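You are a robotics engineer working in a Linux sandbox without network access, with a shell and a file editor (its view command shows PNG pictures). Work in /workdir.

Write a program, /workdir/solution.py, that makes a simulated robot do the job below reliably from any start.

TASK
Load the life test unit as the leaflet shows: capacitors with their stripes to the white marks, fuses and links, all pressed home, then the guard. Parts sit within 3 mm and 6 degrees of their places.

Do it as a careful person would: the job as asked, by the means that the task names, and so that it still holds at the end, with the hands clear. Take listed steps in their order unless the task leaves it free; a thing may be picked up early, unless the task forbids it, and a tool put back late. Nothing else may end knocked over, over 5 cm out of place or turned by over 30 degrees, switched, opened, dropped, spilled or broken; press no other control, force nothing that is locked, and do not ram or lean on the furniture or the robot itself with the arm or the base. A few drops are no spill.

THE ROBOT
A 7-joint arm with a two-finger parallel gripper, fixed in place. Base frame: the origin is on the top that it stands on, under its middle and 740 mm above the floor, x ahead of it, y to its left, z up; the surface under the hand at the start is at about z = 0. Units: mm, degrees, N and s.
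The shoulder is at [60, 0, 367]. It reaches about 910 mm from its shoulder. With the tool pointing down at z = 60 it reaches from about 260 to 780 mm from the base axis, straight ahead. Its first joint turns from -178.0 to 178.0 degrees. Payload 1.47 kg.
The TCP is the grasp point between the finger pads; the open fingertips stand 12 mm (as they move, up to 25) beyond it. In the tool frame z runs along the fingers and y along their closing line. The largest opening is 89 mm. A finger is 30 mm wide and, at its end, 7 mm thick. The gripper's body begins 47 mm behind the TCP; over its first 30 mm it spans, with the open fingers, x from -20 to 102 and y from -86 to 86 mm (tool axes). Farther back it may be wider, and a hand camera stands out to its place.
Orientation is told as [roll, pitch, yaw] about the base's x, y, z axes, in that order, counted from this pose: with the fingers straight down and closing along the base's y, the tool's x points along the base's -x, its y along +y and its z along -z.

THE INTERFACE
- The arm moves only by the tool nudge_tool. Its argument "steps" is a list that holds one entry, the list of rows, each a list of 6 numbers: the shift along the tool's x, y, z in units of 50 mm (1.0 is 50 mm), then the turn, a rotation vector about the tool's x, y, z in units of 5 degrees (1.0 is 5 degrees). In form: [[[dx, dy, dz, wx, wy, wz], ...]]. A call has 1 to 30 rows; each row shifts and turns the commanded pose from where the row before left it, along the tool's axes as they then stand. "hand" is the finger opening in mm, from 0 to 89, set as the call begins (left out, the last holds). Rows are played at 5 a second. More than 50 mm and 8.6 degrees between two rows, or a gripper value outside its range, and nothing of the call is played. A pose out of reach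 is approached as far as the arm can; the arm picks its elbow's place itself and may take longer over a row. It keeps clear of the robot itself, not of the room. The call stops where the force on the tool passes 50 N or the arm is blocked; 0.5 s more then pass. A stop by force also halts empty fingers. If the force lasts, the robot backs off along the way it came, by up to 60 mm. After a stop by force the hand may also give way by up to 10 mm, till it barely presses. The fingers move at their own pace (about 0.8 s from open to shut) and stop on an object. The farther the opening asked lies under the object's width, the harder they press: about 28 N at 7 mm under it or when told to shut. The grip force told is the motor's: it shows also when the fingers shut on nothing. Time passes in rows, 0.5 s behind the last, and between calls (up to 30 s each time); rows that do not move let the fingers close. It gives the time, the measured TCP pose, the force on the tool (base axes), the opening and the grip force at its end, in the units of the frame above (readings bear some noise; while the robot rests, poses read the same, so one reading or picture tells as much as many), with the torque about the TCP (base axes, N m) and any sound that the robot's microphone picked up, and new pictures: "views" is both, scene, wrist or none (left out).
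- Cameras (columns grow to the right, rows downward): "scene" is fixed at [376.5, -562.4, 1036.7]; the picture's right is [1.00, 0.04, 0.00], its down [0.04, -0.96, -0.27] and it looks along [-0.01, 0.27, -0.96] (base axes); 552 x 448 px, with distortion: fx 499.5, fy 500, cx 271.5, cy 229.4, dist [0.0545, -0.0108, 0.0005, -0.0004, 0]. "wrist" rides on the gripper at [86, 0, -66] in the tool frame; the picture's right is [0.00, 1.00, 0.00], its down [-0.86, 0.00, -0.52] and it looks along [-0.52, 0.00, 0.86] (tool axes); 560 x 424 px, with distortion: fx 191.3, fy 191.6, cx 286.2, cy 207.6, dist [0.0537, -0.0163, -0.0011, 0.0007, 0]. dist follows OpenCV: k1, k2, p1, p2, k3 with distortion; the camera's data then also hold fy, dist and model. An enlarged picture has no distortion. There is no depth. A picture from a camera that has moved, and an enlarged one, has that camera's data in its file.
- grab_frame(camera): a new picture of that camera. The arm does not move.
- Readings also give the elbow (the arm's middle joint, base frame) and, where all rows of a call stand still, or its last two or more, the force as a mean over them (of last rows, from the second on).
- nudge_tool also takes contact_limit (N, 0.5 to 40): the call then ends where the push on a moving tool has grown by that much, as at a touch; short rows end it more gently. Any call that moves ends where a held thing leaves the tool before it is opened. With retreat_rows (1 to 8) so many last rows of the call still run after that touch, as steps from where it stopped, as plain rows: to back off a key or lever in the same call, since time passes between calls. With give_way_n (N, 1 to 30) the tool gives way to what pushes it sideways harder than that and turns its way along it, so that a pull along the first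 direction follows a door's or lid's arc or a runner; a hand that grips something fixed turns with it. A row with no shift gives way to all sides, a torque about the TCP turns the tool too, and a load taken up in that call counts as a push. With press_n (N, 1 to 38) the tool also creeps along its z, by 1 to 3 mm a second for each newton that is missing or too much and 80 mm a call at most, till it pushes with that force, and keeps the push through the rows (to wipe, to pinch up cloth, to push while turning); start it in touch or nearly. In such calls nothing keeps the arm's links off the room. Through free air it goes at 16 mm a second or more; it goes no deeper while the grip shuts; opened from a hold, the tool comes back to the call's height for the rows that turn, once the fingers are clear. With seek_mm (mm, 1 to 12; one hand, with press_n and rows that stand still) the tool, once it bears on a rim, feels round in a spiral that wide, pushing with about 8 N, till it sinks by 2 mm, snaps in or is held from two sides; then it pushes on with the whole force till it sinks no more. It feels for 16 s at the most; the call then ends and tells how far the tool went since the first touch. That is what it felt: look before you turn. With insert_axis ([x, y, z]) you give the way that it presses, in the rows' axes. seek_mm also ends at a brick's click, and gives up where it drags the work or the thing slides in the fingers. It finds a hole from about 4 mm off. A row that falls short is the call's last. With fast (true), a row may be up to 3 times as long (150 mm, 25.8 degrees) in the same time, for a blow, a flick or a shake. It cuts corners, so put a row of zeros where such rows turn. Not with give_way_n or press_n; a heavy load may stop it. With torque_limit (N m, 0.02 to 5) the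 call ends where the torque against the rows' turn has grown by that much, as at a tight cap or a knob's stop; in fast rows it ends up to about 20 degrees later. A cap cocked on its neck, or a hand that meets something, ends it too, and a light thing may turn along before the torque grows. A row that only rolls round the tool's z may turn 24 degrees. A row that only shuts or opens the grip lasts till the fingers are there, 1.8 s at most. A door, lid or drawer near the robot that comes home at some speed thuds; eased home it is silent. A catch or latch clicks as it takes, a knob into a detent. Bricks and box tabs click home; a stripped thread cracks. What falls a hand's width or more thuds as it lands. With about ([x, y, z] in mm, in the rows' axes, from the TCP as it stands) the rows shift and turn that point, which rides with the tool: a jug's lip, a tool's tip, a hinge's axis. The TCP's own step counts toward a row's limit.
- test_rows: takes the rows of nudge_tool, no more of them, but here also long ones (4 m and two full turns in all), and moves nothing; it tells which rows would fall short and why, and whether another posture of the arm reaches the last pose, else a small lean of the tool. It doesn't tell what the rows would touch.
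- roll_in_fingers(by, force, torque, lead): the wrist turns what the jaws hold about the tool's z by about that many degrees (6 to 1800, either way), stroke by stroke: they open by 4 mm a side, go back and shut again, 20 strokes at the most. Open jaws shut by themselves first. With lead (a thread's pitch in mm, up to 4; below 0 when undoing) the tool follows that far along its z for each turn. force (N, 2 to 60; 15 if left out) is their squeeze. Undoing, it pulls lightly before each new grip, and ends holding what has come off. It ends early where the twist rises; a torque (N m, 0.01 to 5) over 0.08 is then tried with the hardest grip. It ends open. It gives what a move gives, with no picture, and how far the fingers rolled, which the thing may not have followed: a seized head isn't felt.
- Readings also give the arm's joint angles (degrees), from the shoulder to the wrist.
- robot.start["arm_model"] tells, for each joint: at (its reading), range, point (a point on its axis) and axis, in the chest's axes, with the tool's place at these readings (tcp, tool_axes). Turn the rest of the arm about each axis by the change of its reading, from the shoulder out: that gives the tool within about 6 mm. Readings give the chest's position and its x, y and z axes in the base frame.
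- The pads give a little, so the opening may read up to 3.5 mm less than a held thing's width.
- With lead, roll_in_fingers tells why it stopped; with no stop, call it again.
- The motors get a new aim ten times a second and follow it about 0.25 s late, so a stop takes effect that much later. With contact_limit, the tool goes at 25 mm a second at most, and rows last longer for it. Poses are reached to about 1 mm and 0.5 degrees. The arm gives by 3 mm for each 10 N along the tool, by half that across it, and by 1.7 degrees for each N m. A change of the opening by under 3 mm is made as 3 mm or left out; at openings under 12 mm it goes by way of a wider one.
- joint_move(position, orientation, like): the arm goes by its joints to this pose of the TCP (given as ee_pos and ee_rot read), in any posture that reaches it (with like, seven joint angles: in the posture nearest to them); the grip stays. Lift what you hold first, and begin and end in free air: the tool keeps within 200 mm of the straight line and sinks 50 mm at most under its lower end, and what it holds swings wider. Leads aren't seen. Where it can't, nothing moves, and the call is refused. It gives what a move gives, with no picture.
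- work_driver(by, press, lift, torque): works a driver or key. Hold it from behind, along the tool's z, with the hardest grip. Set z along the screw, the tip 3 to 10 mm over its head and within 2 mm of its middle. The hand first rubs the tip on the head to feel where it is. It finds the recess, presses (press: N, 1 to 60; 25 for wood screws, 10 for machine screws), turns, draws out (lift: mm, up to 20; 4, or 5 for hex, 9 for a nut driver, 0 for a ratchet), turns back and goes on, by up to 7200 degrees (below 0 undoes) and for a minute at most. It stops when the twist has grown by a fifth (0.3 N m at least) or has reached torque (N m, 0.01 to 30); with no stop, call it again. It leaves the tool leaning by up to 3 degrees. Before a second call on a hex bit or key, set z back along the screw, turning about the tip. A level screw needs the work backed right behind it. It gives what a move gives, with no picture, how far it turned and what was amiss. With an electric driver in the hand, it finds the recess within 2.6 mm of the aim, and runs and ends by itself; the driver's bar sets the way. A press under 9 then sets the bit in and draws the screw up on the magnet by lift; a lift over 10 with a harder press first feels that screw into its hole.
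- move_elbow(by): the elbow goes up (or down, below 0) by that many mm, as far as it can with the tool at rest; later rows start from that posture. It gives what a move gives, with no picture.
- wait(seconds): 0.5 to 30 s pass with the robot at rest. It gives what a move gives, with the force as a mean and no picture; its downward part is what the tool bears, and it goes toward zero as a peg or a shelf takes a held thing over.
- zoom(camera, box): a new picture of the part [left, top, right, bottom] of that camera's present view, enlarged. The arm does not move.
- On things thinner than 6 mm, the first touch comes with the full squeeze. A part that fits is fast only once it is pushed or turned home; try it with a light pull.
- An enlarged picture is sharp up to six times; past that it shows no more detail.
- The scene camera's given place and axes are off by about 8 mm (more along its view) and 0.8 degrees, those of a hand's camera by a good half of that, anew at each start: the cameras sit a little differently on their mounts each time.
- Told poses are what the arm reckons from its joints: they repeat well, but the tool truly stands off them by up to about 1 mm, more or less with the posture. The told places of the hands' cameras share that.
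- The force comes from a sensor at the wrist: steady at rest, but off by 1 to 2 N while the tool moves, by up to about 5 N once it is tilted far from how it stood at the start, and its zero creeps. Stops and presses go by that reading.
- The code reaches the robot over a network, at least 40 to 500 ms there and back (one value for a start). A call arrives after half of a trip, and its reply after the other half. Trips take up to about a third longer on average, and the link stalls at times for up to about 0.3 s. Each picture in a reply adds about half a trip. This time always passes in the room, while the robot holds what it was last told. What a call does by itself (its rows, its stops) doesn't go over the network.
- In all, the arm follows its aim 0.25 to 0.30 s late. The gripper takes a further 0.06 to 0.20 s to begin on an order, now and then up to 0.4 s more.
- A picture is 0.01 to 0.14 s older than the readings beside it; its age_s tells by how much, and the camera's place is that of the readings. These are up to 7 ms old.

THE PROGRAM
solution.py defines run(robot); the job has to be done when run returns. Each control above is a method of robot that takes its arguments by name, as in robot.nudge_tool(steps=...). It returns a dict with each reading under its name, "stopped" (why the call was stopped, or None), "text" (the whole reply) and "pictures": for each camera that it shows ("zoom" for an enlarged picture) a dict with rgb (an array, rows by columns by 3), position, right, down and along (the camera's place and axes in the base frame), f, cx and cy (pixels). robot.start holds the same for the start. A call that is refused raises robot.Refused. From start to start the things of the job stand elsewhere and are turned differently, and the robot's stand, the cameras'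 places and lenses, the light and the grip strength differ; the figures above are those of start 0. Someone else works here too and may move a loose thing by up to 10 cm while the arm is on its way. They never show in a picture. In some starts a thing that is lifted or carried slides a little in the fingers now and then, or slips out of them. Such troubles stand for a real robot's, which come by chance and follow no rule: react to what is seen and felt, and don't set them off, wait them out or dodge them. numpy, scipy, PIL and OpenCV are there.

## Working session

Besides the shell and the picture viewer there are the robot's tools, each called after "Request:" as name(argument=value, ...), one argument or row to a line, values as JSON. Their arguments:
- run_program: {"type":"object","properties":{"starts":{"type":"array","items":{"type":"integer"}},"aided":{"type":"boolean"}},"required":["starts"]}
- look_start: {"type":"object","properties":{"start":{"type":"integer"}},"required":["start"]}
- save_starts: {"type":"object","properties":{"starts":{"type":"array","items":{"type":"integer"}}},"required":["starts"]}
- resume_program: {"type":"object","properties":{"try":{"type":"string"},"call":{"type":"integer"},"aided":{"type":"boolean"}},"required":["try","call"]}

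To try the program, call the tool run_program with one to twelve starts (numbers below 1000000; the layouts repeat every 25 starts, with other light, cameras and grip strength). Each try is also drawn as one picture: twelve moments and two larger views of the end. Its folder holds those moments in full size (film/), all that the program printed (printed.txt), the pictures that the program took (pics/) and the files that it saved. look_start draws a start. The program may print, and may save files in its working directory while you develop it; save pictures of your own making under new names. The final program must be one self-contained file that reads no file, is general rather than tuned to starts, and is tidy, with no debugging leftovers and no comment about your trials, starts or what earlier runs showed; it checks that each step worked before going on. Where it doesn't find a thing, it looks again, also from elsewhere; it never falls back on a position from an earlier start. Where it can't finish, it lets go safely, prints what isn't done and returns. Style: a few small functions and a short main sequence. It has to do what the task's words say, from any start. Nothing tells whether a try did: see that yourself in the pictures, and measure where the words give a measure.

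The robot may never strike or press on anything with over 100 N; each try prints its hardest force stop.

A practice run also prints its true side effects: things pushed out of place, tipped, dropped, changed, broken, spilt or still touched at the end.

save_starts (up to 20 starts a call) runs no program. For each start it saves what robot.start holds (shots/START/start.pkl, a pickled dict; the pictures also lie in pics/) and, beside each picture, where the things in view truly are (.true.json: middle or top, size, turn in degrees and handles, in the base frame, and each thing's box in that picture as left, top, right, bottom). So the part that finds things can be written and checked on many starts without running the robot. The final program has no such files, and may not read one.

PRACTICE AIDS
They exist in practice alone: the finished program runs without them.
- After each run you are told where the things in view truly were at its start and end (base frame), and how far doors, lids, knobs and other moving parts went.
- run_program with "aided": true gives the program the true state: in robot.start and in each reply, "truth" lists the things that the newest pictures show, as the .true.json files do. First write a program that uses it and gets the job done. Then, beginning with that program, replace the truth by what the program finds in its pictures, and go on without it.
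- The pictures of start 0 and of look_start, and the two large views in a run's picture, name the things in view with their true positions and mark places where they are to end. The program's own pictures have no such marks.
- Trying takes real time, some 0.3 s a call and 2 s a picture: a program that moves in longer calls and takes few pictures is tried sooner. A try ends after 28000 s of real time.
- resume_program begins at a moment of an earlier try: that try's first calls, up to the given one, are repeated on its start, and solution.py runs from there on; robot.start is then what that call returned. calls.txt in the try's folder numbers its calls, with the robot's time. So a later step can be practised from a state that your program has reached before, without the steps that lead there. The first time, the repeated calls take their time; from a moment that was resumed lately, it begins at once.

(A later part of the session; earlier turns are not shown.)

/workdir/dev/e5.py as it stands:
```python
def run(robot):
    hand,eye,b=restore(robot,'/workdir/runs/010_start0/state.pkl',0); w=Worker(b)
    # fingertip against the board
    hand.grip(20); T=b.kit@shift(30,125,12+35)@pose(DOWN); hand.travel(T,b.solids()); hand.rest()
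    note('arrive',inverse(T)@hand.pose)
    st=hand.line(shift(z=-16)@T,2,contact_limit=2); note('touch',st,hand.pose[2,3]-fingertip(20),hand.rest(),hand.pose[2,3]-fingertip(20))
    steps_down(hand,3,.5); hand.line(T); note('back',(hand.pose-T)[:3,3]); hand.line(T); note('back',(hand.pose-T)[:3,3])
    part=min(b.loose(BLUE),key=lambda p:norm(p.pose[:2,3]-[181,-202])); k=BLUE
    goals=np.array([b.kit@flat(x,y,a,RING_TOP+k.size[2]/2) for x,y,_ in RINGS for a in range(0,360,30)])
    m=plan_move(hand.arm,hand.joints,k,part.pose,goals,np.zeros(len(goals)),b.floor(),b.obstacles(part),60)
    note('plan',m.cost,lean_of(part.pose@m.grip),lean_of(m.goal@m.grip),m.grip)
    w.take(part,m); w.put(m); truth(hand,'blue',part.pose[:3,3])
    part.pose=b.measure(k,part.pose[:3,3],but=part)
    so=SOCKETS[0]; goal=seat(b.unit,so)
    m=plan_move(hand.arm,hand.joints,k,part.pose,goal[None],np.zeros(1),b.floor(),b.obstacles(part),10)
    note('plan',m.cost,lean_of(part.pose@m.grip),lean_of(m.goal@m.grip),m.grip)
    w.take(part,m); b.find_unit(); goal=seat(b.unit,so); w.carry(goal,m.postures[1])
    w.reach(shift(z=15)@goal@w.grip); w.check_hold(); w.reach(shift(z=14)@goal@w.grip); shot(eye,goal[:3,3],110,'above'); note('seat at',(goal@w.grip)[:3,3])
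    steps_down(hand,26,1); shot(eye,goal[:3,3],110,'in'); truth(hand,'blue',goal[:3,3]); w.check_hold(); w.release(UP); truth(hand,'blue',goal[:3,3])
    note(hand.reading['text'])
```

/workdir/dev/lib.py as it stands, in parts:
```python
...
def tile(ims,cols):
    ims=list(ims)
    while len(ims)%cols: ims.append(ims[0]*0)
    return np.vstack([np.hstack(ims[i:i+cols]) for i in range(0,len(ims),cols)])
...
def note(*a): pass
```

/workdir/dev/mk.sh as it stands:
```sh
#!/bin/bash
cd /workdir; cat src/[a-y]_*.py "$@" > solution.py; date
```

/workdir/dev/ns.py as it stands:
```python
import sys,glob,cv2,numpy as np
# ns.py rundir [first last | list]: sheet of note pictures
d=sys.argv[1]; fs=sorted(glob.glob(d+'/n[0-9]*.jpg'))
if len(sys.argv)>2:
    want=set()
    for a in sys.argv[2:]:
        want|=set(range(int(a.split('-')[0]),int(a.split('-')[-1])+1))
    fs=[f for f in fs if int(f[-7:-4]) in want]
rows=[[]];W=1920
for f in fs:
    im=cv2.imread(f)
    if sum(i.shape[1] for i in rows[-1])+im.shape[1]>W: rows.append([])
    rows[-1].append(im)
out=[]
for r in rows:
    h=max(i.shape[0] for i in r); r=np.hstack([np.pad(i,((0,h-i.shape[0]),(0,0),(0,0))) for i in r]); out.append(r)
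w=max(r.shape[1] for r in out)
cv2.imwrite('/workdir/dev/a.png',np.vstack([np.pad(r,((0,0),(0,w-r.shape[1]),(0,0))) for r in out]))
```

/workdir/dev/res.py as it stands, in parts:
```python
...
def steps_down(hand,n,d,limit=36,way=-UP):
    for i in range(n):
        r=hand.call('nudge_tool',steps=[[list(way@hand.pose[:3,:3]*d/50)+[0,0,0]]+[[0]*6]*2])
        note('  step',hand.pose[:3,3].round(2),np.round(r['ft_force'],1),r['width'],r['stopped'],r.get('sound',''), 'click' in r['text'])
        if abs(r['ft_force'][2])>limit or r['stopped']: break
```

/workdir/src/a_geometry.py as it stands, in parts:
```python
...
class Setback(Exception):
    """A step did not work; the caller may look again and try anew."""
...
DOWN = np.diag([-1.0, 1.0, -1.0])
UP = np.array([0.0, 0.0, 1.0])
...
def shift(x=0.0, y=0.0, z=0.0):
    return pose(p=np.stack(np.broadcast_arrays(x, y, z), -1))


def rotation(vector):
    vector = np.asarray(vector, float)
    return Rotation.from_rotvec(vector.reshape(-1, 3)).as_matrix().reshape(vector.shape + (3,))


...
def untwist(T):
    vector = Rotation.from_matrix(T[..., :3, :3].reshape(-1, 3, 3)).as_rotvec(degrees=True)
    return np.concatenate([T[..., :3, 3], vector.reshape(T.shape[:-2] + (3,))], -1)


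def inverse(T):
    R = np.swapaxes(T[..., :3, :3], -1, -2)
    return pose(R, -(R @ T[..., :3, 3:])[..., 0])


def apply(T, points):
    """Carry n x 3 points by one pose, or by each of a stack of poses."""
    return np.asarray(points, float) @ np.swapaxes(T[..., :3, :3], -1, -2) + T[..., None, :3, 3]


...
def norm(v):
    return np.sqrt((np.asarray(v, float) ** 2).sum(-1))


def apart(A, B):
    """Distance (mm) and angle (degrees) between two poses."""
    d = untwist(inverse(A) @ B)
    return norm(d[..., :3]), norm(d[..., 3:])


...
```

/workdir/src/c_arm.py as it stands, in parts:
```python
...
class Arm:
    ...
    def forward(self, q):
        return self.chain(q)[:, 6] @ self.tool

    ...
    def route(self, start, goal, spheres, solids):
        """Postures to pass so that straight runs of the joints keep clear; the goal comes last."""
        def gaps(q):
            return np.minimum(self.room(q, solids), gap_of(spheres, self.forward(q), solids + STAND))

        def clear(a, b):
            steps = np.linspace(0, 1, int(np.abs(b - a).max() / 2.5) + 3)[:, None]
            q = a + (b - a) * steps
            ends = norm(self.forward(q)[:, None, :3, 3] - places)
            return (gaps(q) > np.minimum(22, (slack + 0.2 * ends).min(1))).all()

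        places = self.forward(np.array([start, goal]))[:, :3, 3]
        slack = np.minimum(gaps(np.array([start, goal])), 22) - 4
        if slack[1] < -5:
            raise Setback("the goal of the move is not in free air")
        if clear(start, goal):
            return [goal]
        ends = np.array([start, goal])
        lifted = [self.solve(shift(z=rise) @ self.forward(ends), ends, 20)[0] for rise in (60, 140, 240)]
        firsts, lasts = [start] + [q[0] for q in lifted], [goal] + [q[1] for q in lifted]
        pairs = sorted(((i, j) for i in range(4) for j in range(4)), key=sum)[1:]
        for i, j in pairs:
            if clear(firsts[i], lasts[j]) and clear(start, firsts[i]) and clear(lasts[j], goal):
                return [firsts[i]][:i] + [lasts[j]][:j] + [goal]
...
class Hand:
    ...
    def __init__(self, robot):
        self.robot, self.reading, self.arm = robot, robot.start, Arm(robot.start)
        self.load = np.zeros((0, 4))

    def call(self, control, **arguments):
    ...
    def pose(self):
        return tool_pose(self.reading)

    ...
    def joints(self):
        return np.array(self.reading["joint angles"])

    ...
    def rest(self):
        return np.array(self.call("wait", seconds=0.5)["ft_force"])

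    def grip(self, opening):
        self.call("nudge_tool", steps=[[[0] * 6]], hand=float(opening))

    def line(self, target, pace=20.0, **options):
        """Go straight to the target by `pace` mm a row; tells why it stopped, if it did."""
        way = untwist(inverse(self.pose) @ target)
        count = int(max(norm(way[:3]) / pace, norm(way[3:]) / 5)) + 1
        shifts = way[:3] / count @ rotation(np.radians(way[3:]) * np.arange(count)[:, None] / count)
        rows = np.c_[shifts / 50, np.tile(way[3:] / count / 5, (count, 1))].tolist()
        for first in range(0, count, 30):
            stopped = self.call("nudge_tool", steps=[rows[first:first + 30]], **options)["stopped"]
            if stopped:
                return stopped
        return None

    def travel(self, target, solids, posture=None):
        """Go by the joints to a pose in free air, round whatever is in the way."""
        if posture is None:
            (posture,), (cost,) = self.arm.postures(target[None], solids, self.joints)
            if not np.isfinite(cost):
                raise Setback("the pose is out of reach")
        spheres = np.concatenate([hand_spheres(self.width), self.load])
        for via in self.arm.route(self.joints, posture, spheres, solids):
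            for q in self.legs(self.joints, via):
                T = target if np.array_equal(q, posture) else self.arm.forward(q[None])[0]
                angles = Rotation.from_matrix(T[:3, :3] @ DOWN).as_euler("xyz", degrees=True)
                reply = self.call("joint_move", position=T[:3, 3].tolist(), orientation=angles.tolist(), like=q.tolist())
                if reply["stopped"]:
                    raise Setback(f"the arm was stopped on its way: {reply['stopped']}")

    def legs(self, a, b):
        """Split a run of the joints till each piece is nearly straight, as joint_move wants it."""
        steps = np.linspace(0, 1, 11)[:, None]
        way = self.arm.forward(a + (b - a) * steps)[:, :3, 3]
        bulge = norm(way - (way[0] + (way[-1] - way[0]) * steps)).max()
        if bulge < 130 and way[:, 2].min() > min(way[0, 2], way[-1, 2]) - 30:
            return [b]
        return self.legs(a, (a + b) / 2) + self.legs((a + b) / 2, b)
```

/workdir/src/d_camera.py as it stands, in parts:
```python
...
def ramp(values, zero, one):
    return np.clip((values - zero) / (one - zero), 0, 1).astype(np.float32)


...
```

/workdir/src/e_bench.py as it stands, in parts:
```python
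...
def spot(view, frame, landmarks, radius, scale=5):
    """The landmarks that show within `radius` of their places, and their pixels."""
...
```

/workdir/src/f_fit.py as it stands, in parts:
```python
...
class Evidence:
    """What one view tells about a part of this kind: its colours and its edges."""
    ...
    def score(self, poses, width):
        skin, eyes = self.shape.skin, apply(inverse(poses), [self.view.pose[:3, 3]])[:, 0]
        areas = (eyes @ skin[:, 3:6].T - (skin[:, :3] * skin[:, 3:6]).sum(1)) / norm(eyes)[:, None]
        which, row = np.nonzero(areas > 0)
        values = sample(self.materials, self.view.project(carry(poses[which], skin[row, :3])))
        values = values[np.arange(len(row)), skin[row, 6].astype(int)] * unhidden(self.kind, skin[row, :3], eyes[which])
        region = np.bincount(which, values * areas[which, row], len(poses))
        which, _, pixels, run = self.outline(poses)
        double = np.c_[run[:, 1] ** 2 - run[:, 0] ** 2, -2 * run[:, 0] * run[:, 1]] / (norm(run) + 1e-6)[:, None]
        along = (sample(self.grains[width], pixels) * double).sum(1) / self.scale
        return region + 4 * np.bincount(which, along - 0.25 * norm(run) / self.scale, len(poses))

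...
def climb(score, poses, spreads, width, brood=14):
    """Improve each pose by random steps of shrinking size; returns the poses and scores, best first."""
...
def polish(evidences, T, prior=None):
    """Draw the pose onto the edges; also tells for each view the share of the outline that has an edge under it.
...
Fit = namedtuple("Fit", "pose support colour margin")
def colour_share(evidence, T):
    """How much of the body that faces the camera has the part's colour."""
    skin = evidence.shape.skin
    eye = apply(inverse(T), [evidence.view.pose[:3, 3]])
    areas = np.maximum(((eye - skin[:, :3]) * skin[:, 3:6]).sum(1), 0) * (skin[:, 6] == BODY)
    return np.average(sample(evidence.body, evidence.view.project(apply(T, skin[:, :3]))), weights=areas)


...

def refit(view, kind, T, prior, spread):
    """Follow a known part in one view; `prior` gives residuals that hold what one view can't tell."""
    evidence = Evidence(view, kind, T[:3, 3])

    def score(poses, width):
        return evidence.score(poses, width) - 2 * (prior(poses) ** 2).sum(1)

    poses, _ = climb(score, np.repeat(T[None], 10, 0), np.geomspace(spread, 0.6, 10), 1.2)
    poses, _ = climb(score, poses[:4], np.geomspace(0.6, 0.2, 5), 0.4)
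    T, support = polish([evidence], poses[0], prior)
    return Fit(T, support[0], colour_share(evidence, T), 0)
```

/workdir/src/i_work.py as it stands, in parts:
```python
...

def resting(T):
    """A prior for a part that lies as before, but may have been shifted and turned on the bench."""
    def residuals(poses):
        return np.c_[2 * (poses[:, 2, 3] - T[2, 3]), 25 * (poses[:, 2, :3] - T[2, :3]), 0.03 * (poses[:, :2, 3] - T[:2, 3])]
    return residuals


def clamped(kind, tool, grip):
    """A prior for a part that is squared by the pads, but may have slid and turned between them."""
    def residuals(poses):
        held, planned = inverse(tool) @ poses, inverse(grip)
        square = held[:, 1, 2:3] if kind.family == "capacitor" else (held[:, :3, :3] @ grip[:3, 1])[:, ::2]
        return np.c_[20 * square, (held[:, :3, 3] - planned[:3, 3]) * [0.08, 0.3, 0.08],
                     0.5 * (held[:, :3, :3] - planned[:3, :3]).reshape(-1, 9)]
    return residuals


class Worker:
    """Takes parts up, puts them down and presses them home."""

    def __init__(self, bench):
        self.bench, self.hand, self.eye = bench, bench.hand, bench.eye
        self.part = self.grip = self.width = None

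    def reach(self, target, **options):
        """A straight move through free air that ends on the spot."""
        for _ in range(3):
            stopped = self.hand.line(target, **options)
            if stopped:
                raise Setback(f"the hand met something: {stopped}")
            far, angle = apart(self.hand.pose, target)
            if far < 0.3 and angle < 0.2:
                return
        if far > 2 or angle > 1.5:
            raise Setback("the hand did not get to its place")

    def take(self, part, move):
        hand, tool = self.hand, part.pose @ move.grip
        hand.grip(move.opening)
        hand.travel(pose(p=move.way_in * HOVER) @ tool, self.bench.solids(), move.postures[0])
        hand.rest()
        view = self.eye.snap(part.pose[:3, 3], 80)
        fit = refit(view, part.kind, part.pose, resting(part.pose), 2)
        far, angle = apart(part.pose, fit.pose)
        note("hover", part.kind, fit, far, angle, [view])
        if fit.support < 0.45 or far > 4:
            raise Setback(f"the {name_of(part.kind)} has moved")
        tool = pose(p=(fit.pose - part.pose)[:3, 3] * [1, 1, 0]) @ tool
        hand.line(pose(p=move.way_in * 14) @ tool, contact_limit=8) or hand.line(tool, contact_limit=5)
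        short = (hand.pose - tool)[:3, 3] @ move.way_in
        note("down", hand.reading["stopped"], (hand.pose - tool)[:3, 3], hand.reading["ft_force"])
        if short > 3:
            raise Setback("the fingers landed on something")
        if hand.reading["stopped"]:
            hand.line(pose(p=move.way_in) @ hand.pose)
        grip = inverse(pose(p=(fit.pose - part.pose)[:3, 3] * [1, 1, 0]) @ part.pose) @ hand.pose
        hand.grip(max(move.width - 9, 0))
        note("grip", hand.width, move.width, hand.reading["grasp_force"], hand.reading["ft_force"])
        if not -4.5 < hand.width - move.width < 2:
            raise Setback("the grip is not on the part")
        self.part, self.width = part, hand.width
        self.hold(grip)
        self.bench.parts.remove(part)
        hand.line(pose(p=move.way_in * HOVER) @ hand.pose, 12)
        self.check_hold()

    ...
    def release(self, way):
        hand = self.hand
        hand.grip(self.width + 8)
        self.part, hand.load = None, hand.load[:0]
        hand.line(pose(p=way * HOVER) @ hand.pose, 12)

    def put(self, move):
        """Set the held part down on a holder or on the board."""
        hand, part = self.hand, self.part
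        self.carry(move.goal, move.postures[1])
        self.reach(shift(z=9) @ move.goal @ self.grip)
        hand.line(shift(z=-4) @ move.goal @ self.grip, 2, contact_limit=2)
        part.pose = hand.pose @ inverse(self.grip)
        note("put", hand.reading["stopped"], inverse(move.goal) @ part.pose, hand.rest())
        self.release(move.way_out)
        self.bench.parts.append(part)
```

```bash
cd /workdir; python - <<'E'
s=open('src/c_arm.py').read()
s=s.replace('''        slack = np.minimum(gaps(np.array([start, goal])), 22) - 4
''','''        slack = np.minimum(gaps(np.array([start, goal])), 22) - 4
        if slack[1] < -5:
            raise Setback("the goal of the move is not in free air")
''')
open('src/c_arm.py','w').write(s)
E
sed -i 's/b.kit@shift(60,-120,12+35)/b.kit@shift(30,125,12+35)/' dev/e5.py
python - <<'E'
import sys; sys.path.insert(0,'dev')
from lib import *
S=pickle.load(open('runs/010_start0/state.pkl','rb'))
for k,T in S['parts']: print(k[:2],apply(inverse(S['kit']),[T[:3,3]])[0].round(0))
print(apply(inverse(S['kit']),[S['unit'][:3,3]]))
E
grep -c slack src/c_arm.py; dev/mk.sh dev/note.py dev/res.py dev/e5.py
```

```text
('red', 'guard') [243.  85.  72.]
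('blue', 'capacitor') [-218. -112.   26.]
('blue', 'capacitor') [-305.    2.   26.]
('blue', 'capacitor') [-167.  183.   24.]
('brown', 'capacitor') [-148.   22.   23.]
('brown', 'capacitor') [-173.  -70.   23.]
('brown', 'capacitor') [-265.  112.   24.]
('yellow', 'fuse') [187. -28.  35.]
('red', 'fuse') [  57. -172.    7.]
('orange', 'fuse') [ 272. -135.   16.]
('white', 'link') [-67. 122.  17.]
('white', 'link') [ 310. -133.   17.]
[[ -0.45 -30.13   0.91]]
3
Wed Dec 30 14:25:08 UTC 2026
```

Request:
resume_program(
  try="010_start0",
  call=120,
  aided=true,
)

```text
start 0: the program crashed; ended at 216 s after 24 calls; force stops 0; side effects: life can0 is still touched; picture: runs/012_start0/film.png
truly, at the start (base frame, mm): life test unit middle [393.0, -300.0, 30.0], turned -45.0 degrees; clear guard middle [646.0, -391.0, 48.0], turned -45.0 degrees; blue test capacitor middle [181.0, -202.0, 27.0], turned -11.0 degrees; brown test capacitor middle [326.0, -159.0, 25.0], turned -70.0 degrees; blue test capacitor middle [426.0, -32.0, 21.0], turned 34.0 degrees; brown test capacitor middle [243.0, -205.0, 25.0], turned -45.0 degrees; blue test capacitor middle [198.0, -60.0, 27.0], turned -148.0 degrees; brown test capacitor middle [305.0, -10.0, 25.0], turned 174.0 degrees; yellow plug-in fuse middle [526.0, -432.0, 30.0], turned 107.0 degrees; red plug-in fuse middle [336.0, -438.0, 10.0], turned -47.0 degrees; orange plug-in fuse middle [514.0, -571.0, 17.0], turned -137.0 degrees; white link plug middle [452.0, -152.0, 18.0], turned -175.0 degrees; white link plug middle [537.0, -588.0, 18.0], turned 21.0 degrees; leaflet middle [604.0, -23.0, 133.0], turned -45.0 degrees; life test kit board middle [414.0, -279.0, 13.0], turned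 -45.0 degrees; red banana plug middle [217.0, 69.0, 6.0], turned -45.0 degrees
truly, at the end (base frame, mm): life test unit middle [393.0, -300.0, 30.0], turned -45.0 degrees; clear guard middle [646.0, -391.0, 48.0], turned -45.0 degrees; blue test capacitor middle [181.0, -202.0, 72.0], turned -11.0 degrees; brown test capacitor middle [326.0, -159.0, 25.0], turned -70.0 degrees; blue test capacitor middle [426.0, -32.0, 21.0], turned 34.0 degrees; brown test capacitor middle [243.0, -205.0, 25.0], turned -45.0 degrees; blue test capacitor middle [198.0, -60.0, 27.0], turned -148.0 degrees; brown test capacitor middle [305.0, -10.0, 25.0], turned 174.0 degrees; yellow plug-in fuse middle [526.0, -432.0, 30.0], turned 107.0 degrees; red plug-in fuse middle [336.0, -438.0, 10.0], turned -47.0 degrees; orange plug-in fuse middle [514.0, -571.0, 17.0], turned -137.0 degrees; white link plug middle [452.0, -152.0, 18.0], turned -175.0 degrees; white link plug middle [537.0, -588.0, 18.0], turned 21.0 degrees; life test kit board middle [414.0, -279.0, 13.0], turned -45.0 degrees; red banana plug middle [217.0, 69.0, 6.0], turned -45.0 degrees; red banana plug middle [189.0, 97.0, 6.0], turned -45.0 degrees
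Traceback (most recent call last):
  File "solution.py", line 1411, in run
    w.take(part,m); w.put(m); truth(hand,'blue',part.pose[:3,3])
                    ~~~~~^^^
  File "solution.py", line 1339, in put
    self.carry(move.goal, move.postures[1])
    ~~~~~~~~~~^^^^^^^^^^^^^^^^^^^^^^^^^^^^^
  File "solution.py", line 1327, in carry
    hand.travel(above, solids, posture if arrived else None)
    ~~~~~~~~~~~^^^^^^^^^^^^^^^^^^^^^^^^^^^^^^^^^^^^^^^^^^^^^
  File "solution.py", line 406, in travel
    reply = self.call("joint_move", position=T[:3, 3].tolist(), orientation=angles.tolist(), like=q.tolist())
  File "solution.py", line 1377, in _c
    return _call(self,control,**k)
  File "solution.py", line 360, in call
    raise Setback(f"{control} was refused: {refusal}") from None
<run_path>.Setback: joint_move was refused: it found no way there; nothing moved
```

```bash
cd /workdir; d=$(ls -d runs/* | tail -1); cut -c1-200 $d/log.txt; python dev/ns.py $d
```

```text
t189 c4 cpu0  arrive [-0.1  0.   0.4  0.   0.   0.1]
t192 c6 cpu0  touch stopped in row 7: the force on the tool changed by as much as was asked; the commanded pose now lies on the row's line, as far along as the tool got 12.81 [-0.3 -0.1  0.3] 12.81
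t194 c7 cpu0    step [ 523.2 -211.9   37.5] [-0.3 -0.2  0.3] 19.60 None  False
t195 c8 cpu0    step [ 523.2 -211.9   37.5] [-1.1  0.3  2.8] 19.60 None  False
t196 c9 cpu0    step [ 523.2 -211.9   37.5] [-1.2  0.2  2.8] 19.60 None  False
t197 c10 cpu0  back [-0.49  0.72 -2.3 ]
t198 c11 cpu0  back [ 1.11 -0.28  0.6 ]
t198 c11 cpu1  plan 2.58 30.10 60.00 [  16.     5.     9.7   18.1 -118.9   10.5]
t207 c17 cpu2 [001] hover blue capacitor at [ 180.8 -205.2   26. ] z[-0.19 -0.98 -0.01] sup 0.95 col 0.62 mar 0 0.72 0.36
t211 c19 cpu2  down None [-0.67 -1.    0.09] [-0.2, -0.3, 0.1]
t212 c20 cpu2  grip 29.60 30 22.30 [-0.1, -0.1, 0.6]
t215 c23 cpu2 [002] held blue capacitor at [ 181.1 -204.9   71. ] z[-0.19 -0.98 -0.01] sup 0.9 col 0.64 mar 0 [ 0.1  0.1  0.2  0.4 -0.6  1.2]
```

View /workdir/dev/a.png

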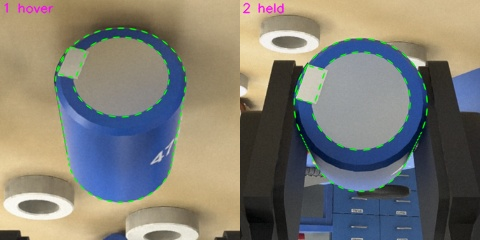

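```bash
cd /workdir; tail -12 runs/012_start0/calls.txt | cut -c1-330; ls runs/012_start0 runs/012_start0/film
```

```text
132 200.0 s nudge_tool
133 201.2 s joint_move
134 205.2 s joint_move
135 206.3 s joint_move
136 207.4 s wait
137 207.6 s zoom
138 209.8 s nudge_tool
139 211.0 s nudge_tool
140 212.2 s nudge_tool
141 213.7 s nudge_tool
142 214.8 s wait
143 215.0 s zoom
runs/012_start0:
calls.txt
film
film.png
log.txt
n001.jpg
n002.jpg
pics
printed.txt
solution.py

runs/012_start0/film:
00_181s.png
01_181s.png
02_181s.png
03_181s.png
04_191s.png
05_191s.png
06_201s.png
07_201s.png
08_212s.png
09_212s.png
10_216s.png
11_216s.png
```

```bash
cd /workdir; python - <<'E'
s=open('src/c_arm.py').read()
s=s.replace('''        self.load = np.zeros((0, 4))
''','''        self.aim, self.load = self.pose, np.zeros((0, 4))
''')
a=s.index('    def line(self'); b=s.index('    def travel(')
s=s[:a]+'''    def line(self, target, pace=20.0, **options):
        """Go straight to the target by `pace` mm a row; tells why it stopped, if it did."""
        way = untwist(inverse(self.aim) @ target)
        count = int(max(norm(way[:3]) / pace, norm(way[3:]) / 5)) + 1
        shifts = way[:3] / count @ rotation(np.radians(way[3:]) * np.arange(count)[:, None] / count)
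        rows = np.c_[shifts / 50, np.tile(way[3:] / count / 5, (count, 1))].tolist()
        for first in range(0, count, 30):
            stopped = self.call("nudge_tool", steps=[rows[first:first + 30]], **options)["stopped"]
            if stopped:
                self.aim = self.pose
                return stopped
        self.aim = target
        return None

'''+s[b:]
a=s.index('        for via in self.arm.route('); b=s.index('    def legs(')
s=s[:a]+'''        for via in self.arm.route(self.joints, posture, spheres, solids):
            for q in self.legs(self.joints, via):
                self.swing(q, target if np.array_equal(q, posture) else None)

    def swing(self, q, target=None, splits=3):
        """One joint_move; where it is refused, the same way is tried in halves."""
        T = self.arm.forward(q[None])[0] if target is None else target
        angles = Rotation.from_matrix(T[:3, :3] @ DOWN).as_euler("xyz", degrees=True)
        try:
            reply = self.call("joint_move", position=T[:3, 3].tolist(), orientation=angles.tolist(), like=q.tolist())
        except Setback as setback:
            note("refused", setback, self.joints.round(), q.round(), self.pose, T)
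            if not splits:
                raise
            self.swing((self.joints + q) / 2, None, splits - 1)
            return self.swing(q, target, splits - 1)
        self.aim = self.pose if reply["stopped"] else T
        if reply["stopped"]:
            raise Setback(f"the arm was stopped on its way: {reply['stopped']}")
        if np.abs(self.joints - q).max() > 8: note("posture differs", self.joints.round(), q.round())

'''+s[b:]
open('src/c_arm.py','w').write(s)
s=open('src/i_work.py').read()
a=s.index('    def reach('); b=s.index('    def take(')
s=s[:a]+'''    def reach(self, target):
        """A straight move through free air that is corrected till it ends on the spot."""
        hand, aim = self.hand, target
        for _ in range(3):
            stopped = hand.line(aim)
            if stopped:
                raise Setback(f"the hand met something: {stopped}")
            hand.rest()
            far, angle = apart(hand.pose, target)
            note("reach", untwist(inverse(target) @ hand.pose).round(2))
            if far < 0.3 and angle < 0.25:
                return
            aim = aim @ inverse(hand.pose) @ target
        if far > 2 or angle > 1.5:
            raise Setback("the hand did not get to its place")

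'''+s[b:]
open('src/i_work.py','w').write(s)
s=open('dev/e5.py').read()
a=s.index("    note('arrive'"); b=s.index("    part=min(")
s=s[:a]+'''    def err(tag): note(tag,(hand.pose-hand.aim)[:3,3],untwist(inverse(hand.aim)@hand.pose)[3:],hand.reading['ft_force'])
    err('arrive')
    for d in [(0,0,30),(0,0,-30),(.3,0,0),(.3,0,0),(.3,0,0),(-.3,0,0),(-.3,0,0),(0,1,0),(0,-1,0),(0,0,-.5),(0,0,-.5),(0,0,.5),(0,0,.5),(20,0,0),(-20,0,0)]:
        hand.line(shift(*d)@hand.aim); err(str(d)); hand.rest(); err('    rest')
    hand.call('wait',seconds=2); err('  long')
    hand.line(shift(z=-7)@T)
    for i in range(9): hand.line(shift(z=-.7)@hand.aim); hand.rest(); note('z',hand.aim[2,3],hand.pose[2,3],hand.reading['ft_force'])
    hand.line(T)
'''+s[b:]
open('dev/e5.py','w').write(s)
E
dev/mk.sh dev/note.py dev/res.py dev/e5.py
```

```text
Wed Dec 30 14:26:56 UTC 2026
```

Request:
resume_program(
  try="010_start0",
  call=120,
  aided=true,
)

```text
start 0: the program crashed; ended at 290 s after 91 calls; force stops 0; side effects: none; picture: runs/013_start0/film.png
truly, at the start (base frame, mm): life test unit middle [393.0, -300.0, 30.0], turned -45.0 degrees; clear guard middle [646.0, -391.0, 48.0], turned -45.0 degrees; blue test capacitor middle [181.0, -202.0, 27.0], turned -11.0 degrees; brown test capacitor middle [326.0, -159.0, 25.0], turned -70.0 degrees; blue test capacitor middle [426.0, -32.0, 21.0], turned 34.0 degrees; brown test capacitor middle [243.0, -205.0, 25.0], turned -45.0 degrees; blue test capacitor middle [198.0, -60.0, 27.0], turned -148.0 degrees; brown test capacitor middle [305.0, -10.0, 25.0], turned 174.0 degrees; yellow plug-in fuse middle [526.0, -432.0, 30.0], turned 107.0 degrees; red plug-in fuse middle [336.0, -438.0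, 10.0], turned -47.0 degrees; orange plug-in fuse middle [514.0, -571.0, 17.0], turned -137.0 degrees; white link plug middle [452.0, -152.0, 18.0], turned -175.0 degrees; white link plug middle [537.0, -588.0, 18.0], turned 21.0 degrees; leaflet middle [604.0, -23.0, 133.0], turned -45.0 degrees; life test kit board middle [414.0, -279.0, 13.0], turned -45.0 degrees; red banana plug middle [217.0, 69.0, 6.0], turned -45.0 degrees
truly, at the end (base frame, mm): life test unit middle [393.0, -300.0, 30.0], turned -45.0 degrees; clear guard middle [646.0, -391.0, 48.0], turned -45.0 degrees; blue test capacitor middle [298.0, -118.0, 27.0], turned 166.0 degrees; brown test capacitor middle [326.0, -159.0, 25.0], turned -70.0 degrees; blue test capacitor middle [426.0, -32.0, 21.0], turned 34.0 degrees; brown test capacitor middle [243.0, -205.0, 25.0], turned -45.0 degrees; blue test capacitor middle [198.0, -60.0, 27.0], turned -148.0 degrees; brown test capacitor middle [305.0, -10.0, 25.0], turned 174.0 degrees; yellow plug-in fuse middle [526.0, -432.0, 30.0], turned 107.0 degrees; red plug-in fuse middle [336.0, -438.0, 10.0], turned -47.0 degrees; orange plug-in fuse middle [514.0, -571.0, 17.0], turned -137.0 degrees; white link plug middle [452.0, -152.0, 18.0], turned -175.0 degrees; white link plug middle [537.0, -588.0, 18.0], turned 21.0 degrees; red banana plug middle [217.0, 69.0, 6.0], turned -45.0 degrees; red banana plug middle [189.0, 97.0, 6.0], turned -45.0 degrees; life test kit board middle [414.0, -279.0, 13.0], turned -45.0 degrees
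Traceback (most recent call last):
  File "solution.py", line 1436, in run
    part.pose=b.measure(k,part.pose[:3,3],but=part)
              ~~~~~~~~~^^^^^^^^^^^^^^^^^^^^^^^^^^^^
  File "solution.py", line 1216, in measure
    raise Setback(f"no {name_of(kind)} is there")
<run_path>.Setback: no blue capacitor is there
```

```bash
cd /workdir; d=$(ls -d runs/* | tail -1); cut -d' ' -f4- $d/log.txt | cut -c1-260; python dev/ns.py $d
```

```text
 arrive [ 0.11 -0.08 -0.4 ] [0.   0.   0.12] [-0.2, -0.5, 0.5]
 (0, 0, 30) [-0.59  0.12  0.  ] [0.   0.   0.12] [-0.6, -0.4, 0.2]
     rest [ 0.11  0.02 -0.3 ] [0.   0.   0.12] [-0.4, -0.2, 0.2]
 (0, 0, -30) [0.61 0.02 0.1 ] [0.   0.   0.12] [-0.1, -0.1, 0.5]
     rest [0.31 0.32 0.  ] [0.   0.   0.12] [-0.2, -0.1, 0.4]
 (0.3, 0, 0) [0.01 0.32 0.  ] [0.   0.   0.12] [-0.2, -0.1, 0.4]
     rest [0.01 0.32 0.  ] [0.   0.   0.12] [-0.3, 0.0, 0.5]
 (0.3, 0, 0) [0.71 0.62 0.2 ] [0.   0.   0.12] [-0.3, 0.0, 0.5]
     rest [0.71 0.52 0.3 ] [0.   0.   0.12] [-0.2, -0.1, 0.5]
 (0.3, 0, 0) [0.41 0.52 0.2 ] [0.   0.   0.12] [-0.2, -0.1, 0.4]
     rest [0.41 0.52 0.2 ] [0.   0.   0.12] [-0.3, -0.1, 0.6]
 (-0.3, 0, 0) [0.61 0.52 0.2 ] [0.   0.   0.12] [-0.3, 0.0, 0.5]
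     rest [0.71 0.52 0.2 ] [0.   0.   0.12] [-0.3, -0.2, 0.5]
 (-0.3, 0, 0) [1.01 0.52 0.2 ] [0.   0.   0.12] [-0.2, -0.2, 0.6]
     rest [0.91 0.52 0.2 ] [0.   0.   0.12] [-0.2, -0.1, 0.5]
 (0, 1, 0) [-0.09  0.32  0.2 ] [ 0.   -0.1   0.12] [0.0, -0.2, 0.6]
     rest [-0.09  0.32  0.1 ] [0.   0.   0.12] [-0.1, -0.2, 0.7]
 (0, -1, 0) [0.01 0.32 0.1 ] [0.   0.   0.12] [-0.2, -0.1, 0.7]
     rest [0.01 0.42 0.1 ] [0.   0.   0.12] [-0.2, 0.0, 0.5]
 (0, 0, -0.5) [0.01 0.42 0.6 ] [0.   0.   0.12] [-0.3, -0.2, 0.6]
     rest [0.01 0.42 0.6 ] [0.   0.   0.12] [-0.2, -0.1, 0.5]
 (0, 0, -0.5) [ 0.01  0.52 -0.2 ] [0.   0.   0.12] [-0.2, -0.2, 0.7]
     rest [ 0.11  0.52 -0.1 ] [0.   0.   0.12] [-0.3, -0.2, 0.5]
 (0, 0, 0.5) [ 0.11  0.52 -0.6 ] [0.   0.   0.12] [-0.3, -0.2, 0.5]
     rest [ 0.11  0.52 -0.6 ] [0.   0.   0.12] [-0.2, -0.3, 0.5]
 (0, 0, 0.5) [ 0.11  0.42 -0.2 ] [0.   0.   0.12] [-0.3, -0.2, 0.3]
     rest [ 0.21  0.42 -0.2 ] [0.   0.   0.12] [-0.4, -0.3, 0.2]
 (20, 0, 0) [ 0.51  0.82 -0.1 ] [0.   0.   0.12] [-0.3, -0.5, 0.4]
     rest [ 0.21  0.72 -0.1 ] [0.   0.   0.12] [-0.3, -0.2, 0.3]
 (-20, 0, 0) [0.41 0.82 0.3 ] [ 0.   -0.1   0.12] [-0.4, -0.2, 0.2]
     rest [0.61 0.92 0.  ] [0.   0.   0.12] [-0.4, -0.2, 0.3]
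   long [0.61 0.92 0.1 ] [0.   0.   0.12] [-0.3, -0.2, 0.4]
 z 39.30 39.30 [-0.3, -0.4, 0.5]
 z 38.60 38.80 [-0.4, -0.3, 0.3]
 z 37.90 37.90 [-0.3, -0.2, 0.3]
 z 37.20 37.50 [-0.3, -0.2, 2.3]
 z 36.50 37.50 [-0.6, 0.0, 3.4]
 z 35.80 37.50 [-1.8, 0.4, 5.6]
 z 35.10 37.50 [-1.8, 0.4, 5.7]
 z 34.40 37.50 [-2.8, 0.6, 8.1]
 z 33.70 37.50 [-3.8, 1.3, 10.2]
 plan 2.58 30.10 60.00 [  16.     5.     9.7   18.1 -118.9   10.5]
[001] hover blue capacitor at [ 180.9 -205.1   26. ] z[-0.19 -0.98 -0.01] sup 0.95 col 0.63 mar 0 0.89 0.37
 down None [ 0.46 -0.26  0.19] [0.3, -0.4, 0.3]
 grip 30.00 30 23.30 [0.6, -0.2, 0.8]
[002] held blue capacitor at [ 181.6 -205.1   71. ] z[-0.2  -0.98 -0.01] sup 0.89 col 0.63 mar 0 [ 0.6 -0.7  1.2 -0.1 -0.7  1.4]
 refused joint_move was refused: it found no way there; nothing moved [-68.  12.  -2. 152.  21.  46.  11.] [-109.   33.   56.  142.   11.   69. -146.] [ 179.5 -213.6   87.6  -98.4  119.4   26.3] [289.9 -87.5 153.4 -89.2 -91.3 -52.7]
[003] held blue capacitor at [289.7 -68.3  82.8] z[-0.   -0.14  0.99] sup 0.72 col 0.71 mar 0 [-2.  -0.7 -2.5 -1.9  7.7 -1.9]
 reach [ 0.17  0.42  0.17 -0.    0.1  -0.08]
 reach [ 0.25  0.42  0.11 -0.    0.1  -0.08]
 reach [-0.07 -0.42 -0.47 -0.    0.1  -0.08]
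 put stopped in row 5: the force on the tool changed by as much as was asked; the commanded pose now lies on the row's line, as far along as the tool got [ 0.1 -0.2  4.1  0.   0.1  0. ] [ 0.4 -0.2  0.4]
 TRUTH {'centre': [286.0, -115.0, 27.0], 'yaw': 166.0, 'tilt': 90, 'foot_top_z': [7.0, 47.0]}
[004] measure blue capacitor at [291.8 -73.7  35.1] z[ 0.07 -0.21  0.98] sup [0.36 0.16] col [0.   0.02] mar 379
```

View /workdir/dev/a.png

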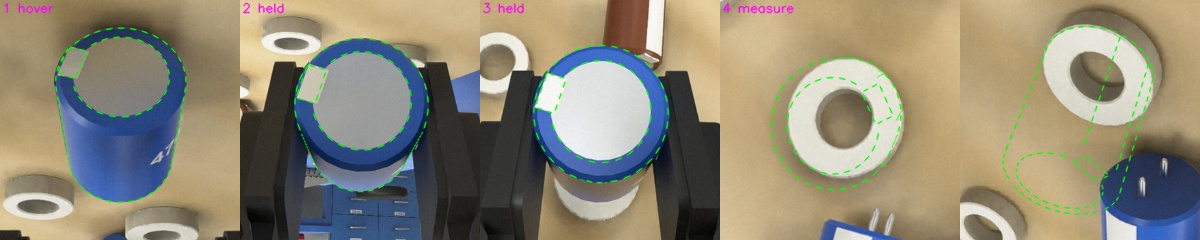

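```bash
cd /workdir; python - <<'E'
s=open('src/f_fit.py').read()
a=s.index('def refit(')
s=s[:a]+'''def refit(view, kind, T, prior, spread):
    """Follow a known part in one view. It is taken to be about where it was, unless another pose fits clearly better.

    `prior(poses, trust)` gives residuals that hold what one view can't tell.
    """
    evidence = Evidence(view, kind, T[:3, 3])

    def score(poses, width):
        return evidence.score(poses, width) - 25 * (prior(poses, 0.2) ** 2).sum(1)

    stayed, (support,) = polish([evidence], T, lambda poses: prior(poses, 1))
    if support < 0.85:
        poses, _ = climb(score, np.repeat(T[None], 12, 0), np.geomspace(spread, 0.6, 10), 1.2)
        poses, _ = climb(score, poses[:4], np.geomspace(0.6, 0.2, 5), 0.4)
        moved, (better,) = polish([evidence], poses[0], lambda poses: prior(poses, 0.2))
        if better > support + 0.1:
            stayed, support = moved, better
    return Fit(stayed, support, colour_share(evidence, stayed), 0)


'''
s=s.replace('''        return region + 4''','''        return region + 4''').replace("region = np.bincount(which, values * areas[which, row], len(poses))","facing = areas[which, row] / norm(skin[:, 3:6])[row]\n        region = np.bincount(which, values * areas[which, row] * np.where(values < 0, ramp(facing, 0, 0.45), 1), len(poses))")
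open('src/f_fit.py','w').write(s)
s=open('src/i_work.py').read()
a=s.index('def resting('); b=s.index('class Worker')
s=s[:a]+'''def resting(T):
    """A prior for a part that lies as before, but may have been shifted and turned on the bench."""
    def residuals(poses, trust):
        change = poses - T
        return np.c_[0.5 * change[:, 2, 3], 15 * change[:, 2, :3], 0.1 * trust * change[:, :2, 3], 3 * trust * change[:, 0, :3]]
    return residuals


def clamped(kind, tool, grip):
    """A prior for a part that is squared by the pads, but may have slid and turned between them."""
    def residuals(poses, trust):
        held = inverse(tool) @ poses
        change = held - inverse(grip)
        square = held[:, 1, 2:3] if kind.family == "capacitor" else (held[:, :3, :3] @ grip[:3, 1])[:, ::2]
        return np.c_[20 * square, change[:, :3, 3] * [0.25 * trust, 0.2, 0.25 * trust],
                     10 * trust * change[:, :3, 2], 1.5 * trust * change[:, :3, 0]]
    return residuals


'''+s[b:]
s=s.replace('''        self.release(move.way_out)
''','''        if part.pose[2, 3] - move.goal[2, 3] > 2.5: raise Setback("not down")
        self.release(move.way_out)
''')
open('src/i_work.py','w').write(s)
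s=open('src/c_arm.py').read()
s=s.replace("- 30.3","- 29.3")
open('src/c_arm.py','w').write(s)
s=open('dev/e5.py').read()
a=s.index("    # fingertip"); b=s.index("    part=min(")
s=s[:a]+s[b:]
s=s.replace("    steps_down(hand,26,1)","    hand.line(shift(z=9)@goal@w.grip); steps_down(hand,26,1)")
s=s.replace("w.release(UP)","hand.aim=hand.pose; w.release(UP)")
open('dev/e5.py','w').write(s)
s=open('dev/res.py').read()
s=s.replace("hand.rest()\n","hand.rest(); hand.aim=hand.pose\n",1)
open('dev/res.py','w').write(s)
E
dev/mk.sh dev/note.py dev/res.py dev/e5.py
```

```text
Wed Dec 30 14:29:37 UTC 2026
```

Request:
resume_program(
  try="010_start0",
  call=120,
  aided=true,
)

```text
start 0: the program crashed; ended at 261 s after 56 calls; force stops 0; side effects: none; picture: runs/014_start0/film.png
truly, at the start (base frame, mm): life test unit middle [393.0, -300.0, 30.0], turned -45.0 degrees; clear guard middle [646.0, -391.0, 48.0], turned -45.0 degrees; blue test capacitor middle [181.0, -202.0, 27.0], turned -11.0 degrees; brown test capacitor middle [326.0, -159.0, 25.0], turned -70.0 degrees; blue test capacitor middle [426.0, -32.0, 21.0], turned 34.0 degrees; brown test capacitor middle [243.0, -205.0, 25.0], turned -45.0 degrees; blue test capacitor middle [198.0, -60.0, 27.0], turned -148.0 degrees; brown test capacitor middle [305.0, -10.0, 25.0], turned 174.0 degrees; yellow plug-in fuse middle [526.0, -432.0, 30.0], turned 107.0 degrees; red plug-in fuse middle [336.0, -438.0, 10.0], turned -47.0 degrees; orange plug-in fuse middle [514.0, -571.0, 17.0], turned -137.0 degrees; white link plug middle [452.0, -152.0, 18.0], turned -175.0 degrees; white link plug middle [537.0, -588.0, 18.0], turned 21.0 degrees; leaflet middle [604.0, -23.0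, 133.0], turned -45.0 degrees; life test kit board middle [414.0, -279.0, 13.0], turned -45.0 degrees; red banana plug middle [217.0, 69.0, 6.0], turned -45.0 degrees
truly, at the end (base frame, mm): life test unit middle [393.0, -300.0, 30.0], turned -45.0 degrees; clear guard middle [646.0, -391.0, 48.0], turned -45.0 degrees; blue test capacitor middle [271.0, -127.0, 27.0], turned -117.0 degrees; brown test capacitor middle [332.0, -175.0, 24.0], turned -71.0 degrees; blue test capacitor middle [426.0, -32.0, 21.0], turned 34.0 degrees; brown test capacitor middle [243.0, -205.0, 25.0], turned -45.0 degrees; blue test capacitor middle [198.0, -60.0, 27.0], turned -148.0 degrees; brown test capacitor middle [305.0, -10.0, 25.0], turned 174.0 degrees; yellow plug-in fuse middle [526.0, -432.0, 30.0], turned 107.0 degrees; red plug-in fuse middle [336.0, -438.0, 10.0], turned -47.0 degrees; orange plug-in fuse middle [514.0, -571.0, 17.0], turned -137.0 degrees; white link plug middle [452.0, -152.0, 18.0], turned -175.0 degrees; white link plug middle [537.0, -588.0, 18.0], turned 21.0 degrees; life test kit board middle [414.0, -279.0, 13.0], turned -45.0 degrees; leaflet middle [604.0, -23.0, 133.0], turned -45.0 degrees; red banana plug middle [217.0, 69.0, 6.0], turned -45.0 degrees
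Traceback (most recent call last):
  File "solution.py", line 1441, in run
    w.take(part,m); b.find_unit(); goal=seat(b.unit,so); w.carry(goal,m.postures[1])
                                                         ~~~~~~~^^^^^^^^^^^^^^^^^^^^
  File "solution.py", line 1357, in carry
    self.check_hold()
    ~~~~~~~~~~~~~~~^^
  File "solution.py", line 1341, in check_hold
    raise Setback("the part has slipped out")
<run_path>.Setback: the part has slipped out
```

```bash
cd /workdir; d=$(ls -d runs/* | tail -1); cut -d' ' -f2,4- $d/log.txt | sed 's/: the force on the tool changed.*got//' | cut -c1-200; python dev/ns.py $d
```

```text
c1  plan 2.46 30.10 60.00 [  16.8    5.3   10.2   18.1 -118.9   10.5]
c5 [001] hover blue capacitor at [ 181.  -204.7   26.2] z[-0.19 -0.98 -0.01] sup 0.95 col 0.63 mar 0 1.09 0.53
c7  down None [ 0.16  0.17 -0.17] [0.0, -0.4, 0.2]
c8  grip 30.00 30 27.60 [-0.1, -0.3, 0.7]
c11 [002] held blue capacitor at [ 181.5 -204.8   70.7] z[-0.19 -0.98 -0.01] sup 0.88 col 0.65 mar 0 [ 0.2 -0.6  0.5  0.2 -0.5  1.1]
c12  refused joint_move was refused: it found no way there; nothing moved [-59.  12. -12. 151.  24.  47.   9.] [124.  14. -94. 148. -18.  85. 152.] [ 179.2 -214.1   88.1  -98.3  119.1   26.5] [ 255.  
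c14  refused joint_move was refused: it found no way there; nothing moved [ 32.  13. -52. 149.   3.  66.  81.] [124.  14. -94. 148. -18.  85. 152.] [ 221.3  -90.   133.7   87.1 -116.1  -44.1] [ 255.  
c19 [003] held blue capacitor at [248.  -27.6  83.9] z[-0. -0.  1.] sup 0.93 col 0.37 mar 0 [ 1.   0.3 -1.1 -0.   0.1 -0.2]
c21  reach [-0.43 -0.04  0.18 -0.22 -0.01  0.09]
c23  reach [ 0.49  0.36 -0.22  0.21 -0.11 -0.16]
c25  reach [ 0.17 -0.61 -0.39  0.21 -0.11 -0.16]
c27  put stopped in row 7 [ 0.5 -0.5  0.   0.1 -0.1  0.4] [-1.   1.   0.5]
c30  TRUTH {'centre': [248.0, -28.0, 37.0], 'yaw': 45.0, 'tilt': 0, 'foot_top_z': [14.0, 60.0]}
c38 [004] measure blue capacitor at [247.7 -27.4  39.2] z[-0.  0.  1.] sup [0.94 0.95] col [0.47 0.58] mar 994
c38  plan 3.79 0.22 0.08 [   0.     0.    20.4   90.  -155.9   -0. ]
c40  posture differs [-78.  -0.  59. 155.  91.  14. -14.] [-90.  -1.  70. 155.  92.  14. -15.]
c41  posture differs [-134.   10.  133.  156.  165.  -32.  -94.] [-144.    8.  141.  155.  170.  -32.  -99.]
c44 [005] hover blue capacitor at [248.3 -27.4  39. ] z[0. 0. 1.] sup 0.93 col 0.51 mar 0 0.63 0.38
c46  down None [ 0.25 -0.01  0.24] [0.1, 0.1, 0.4]
c47  grip 29.60 30 27.60 [-0.2, -0.2, 0.6]
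c50 [006] held blue capacitor at [249.  -26.6  84.3] z[0.   0.02 1.  ] sup 0.93 col 0.58 mar 0 [ 0.7 -0.3  0.   0.1  1.   1.4]
```

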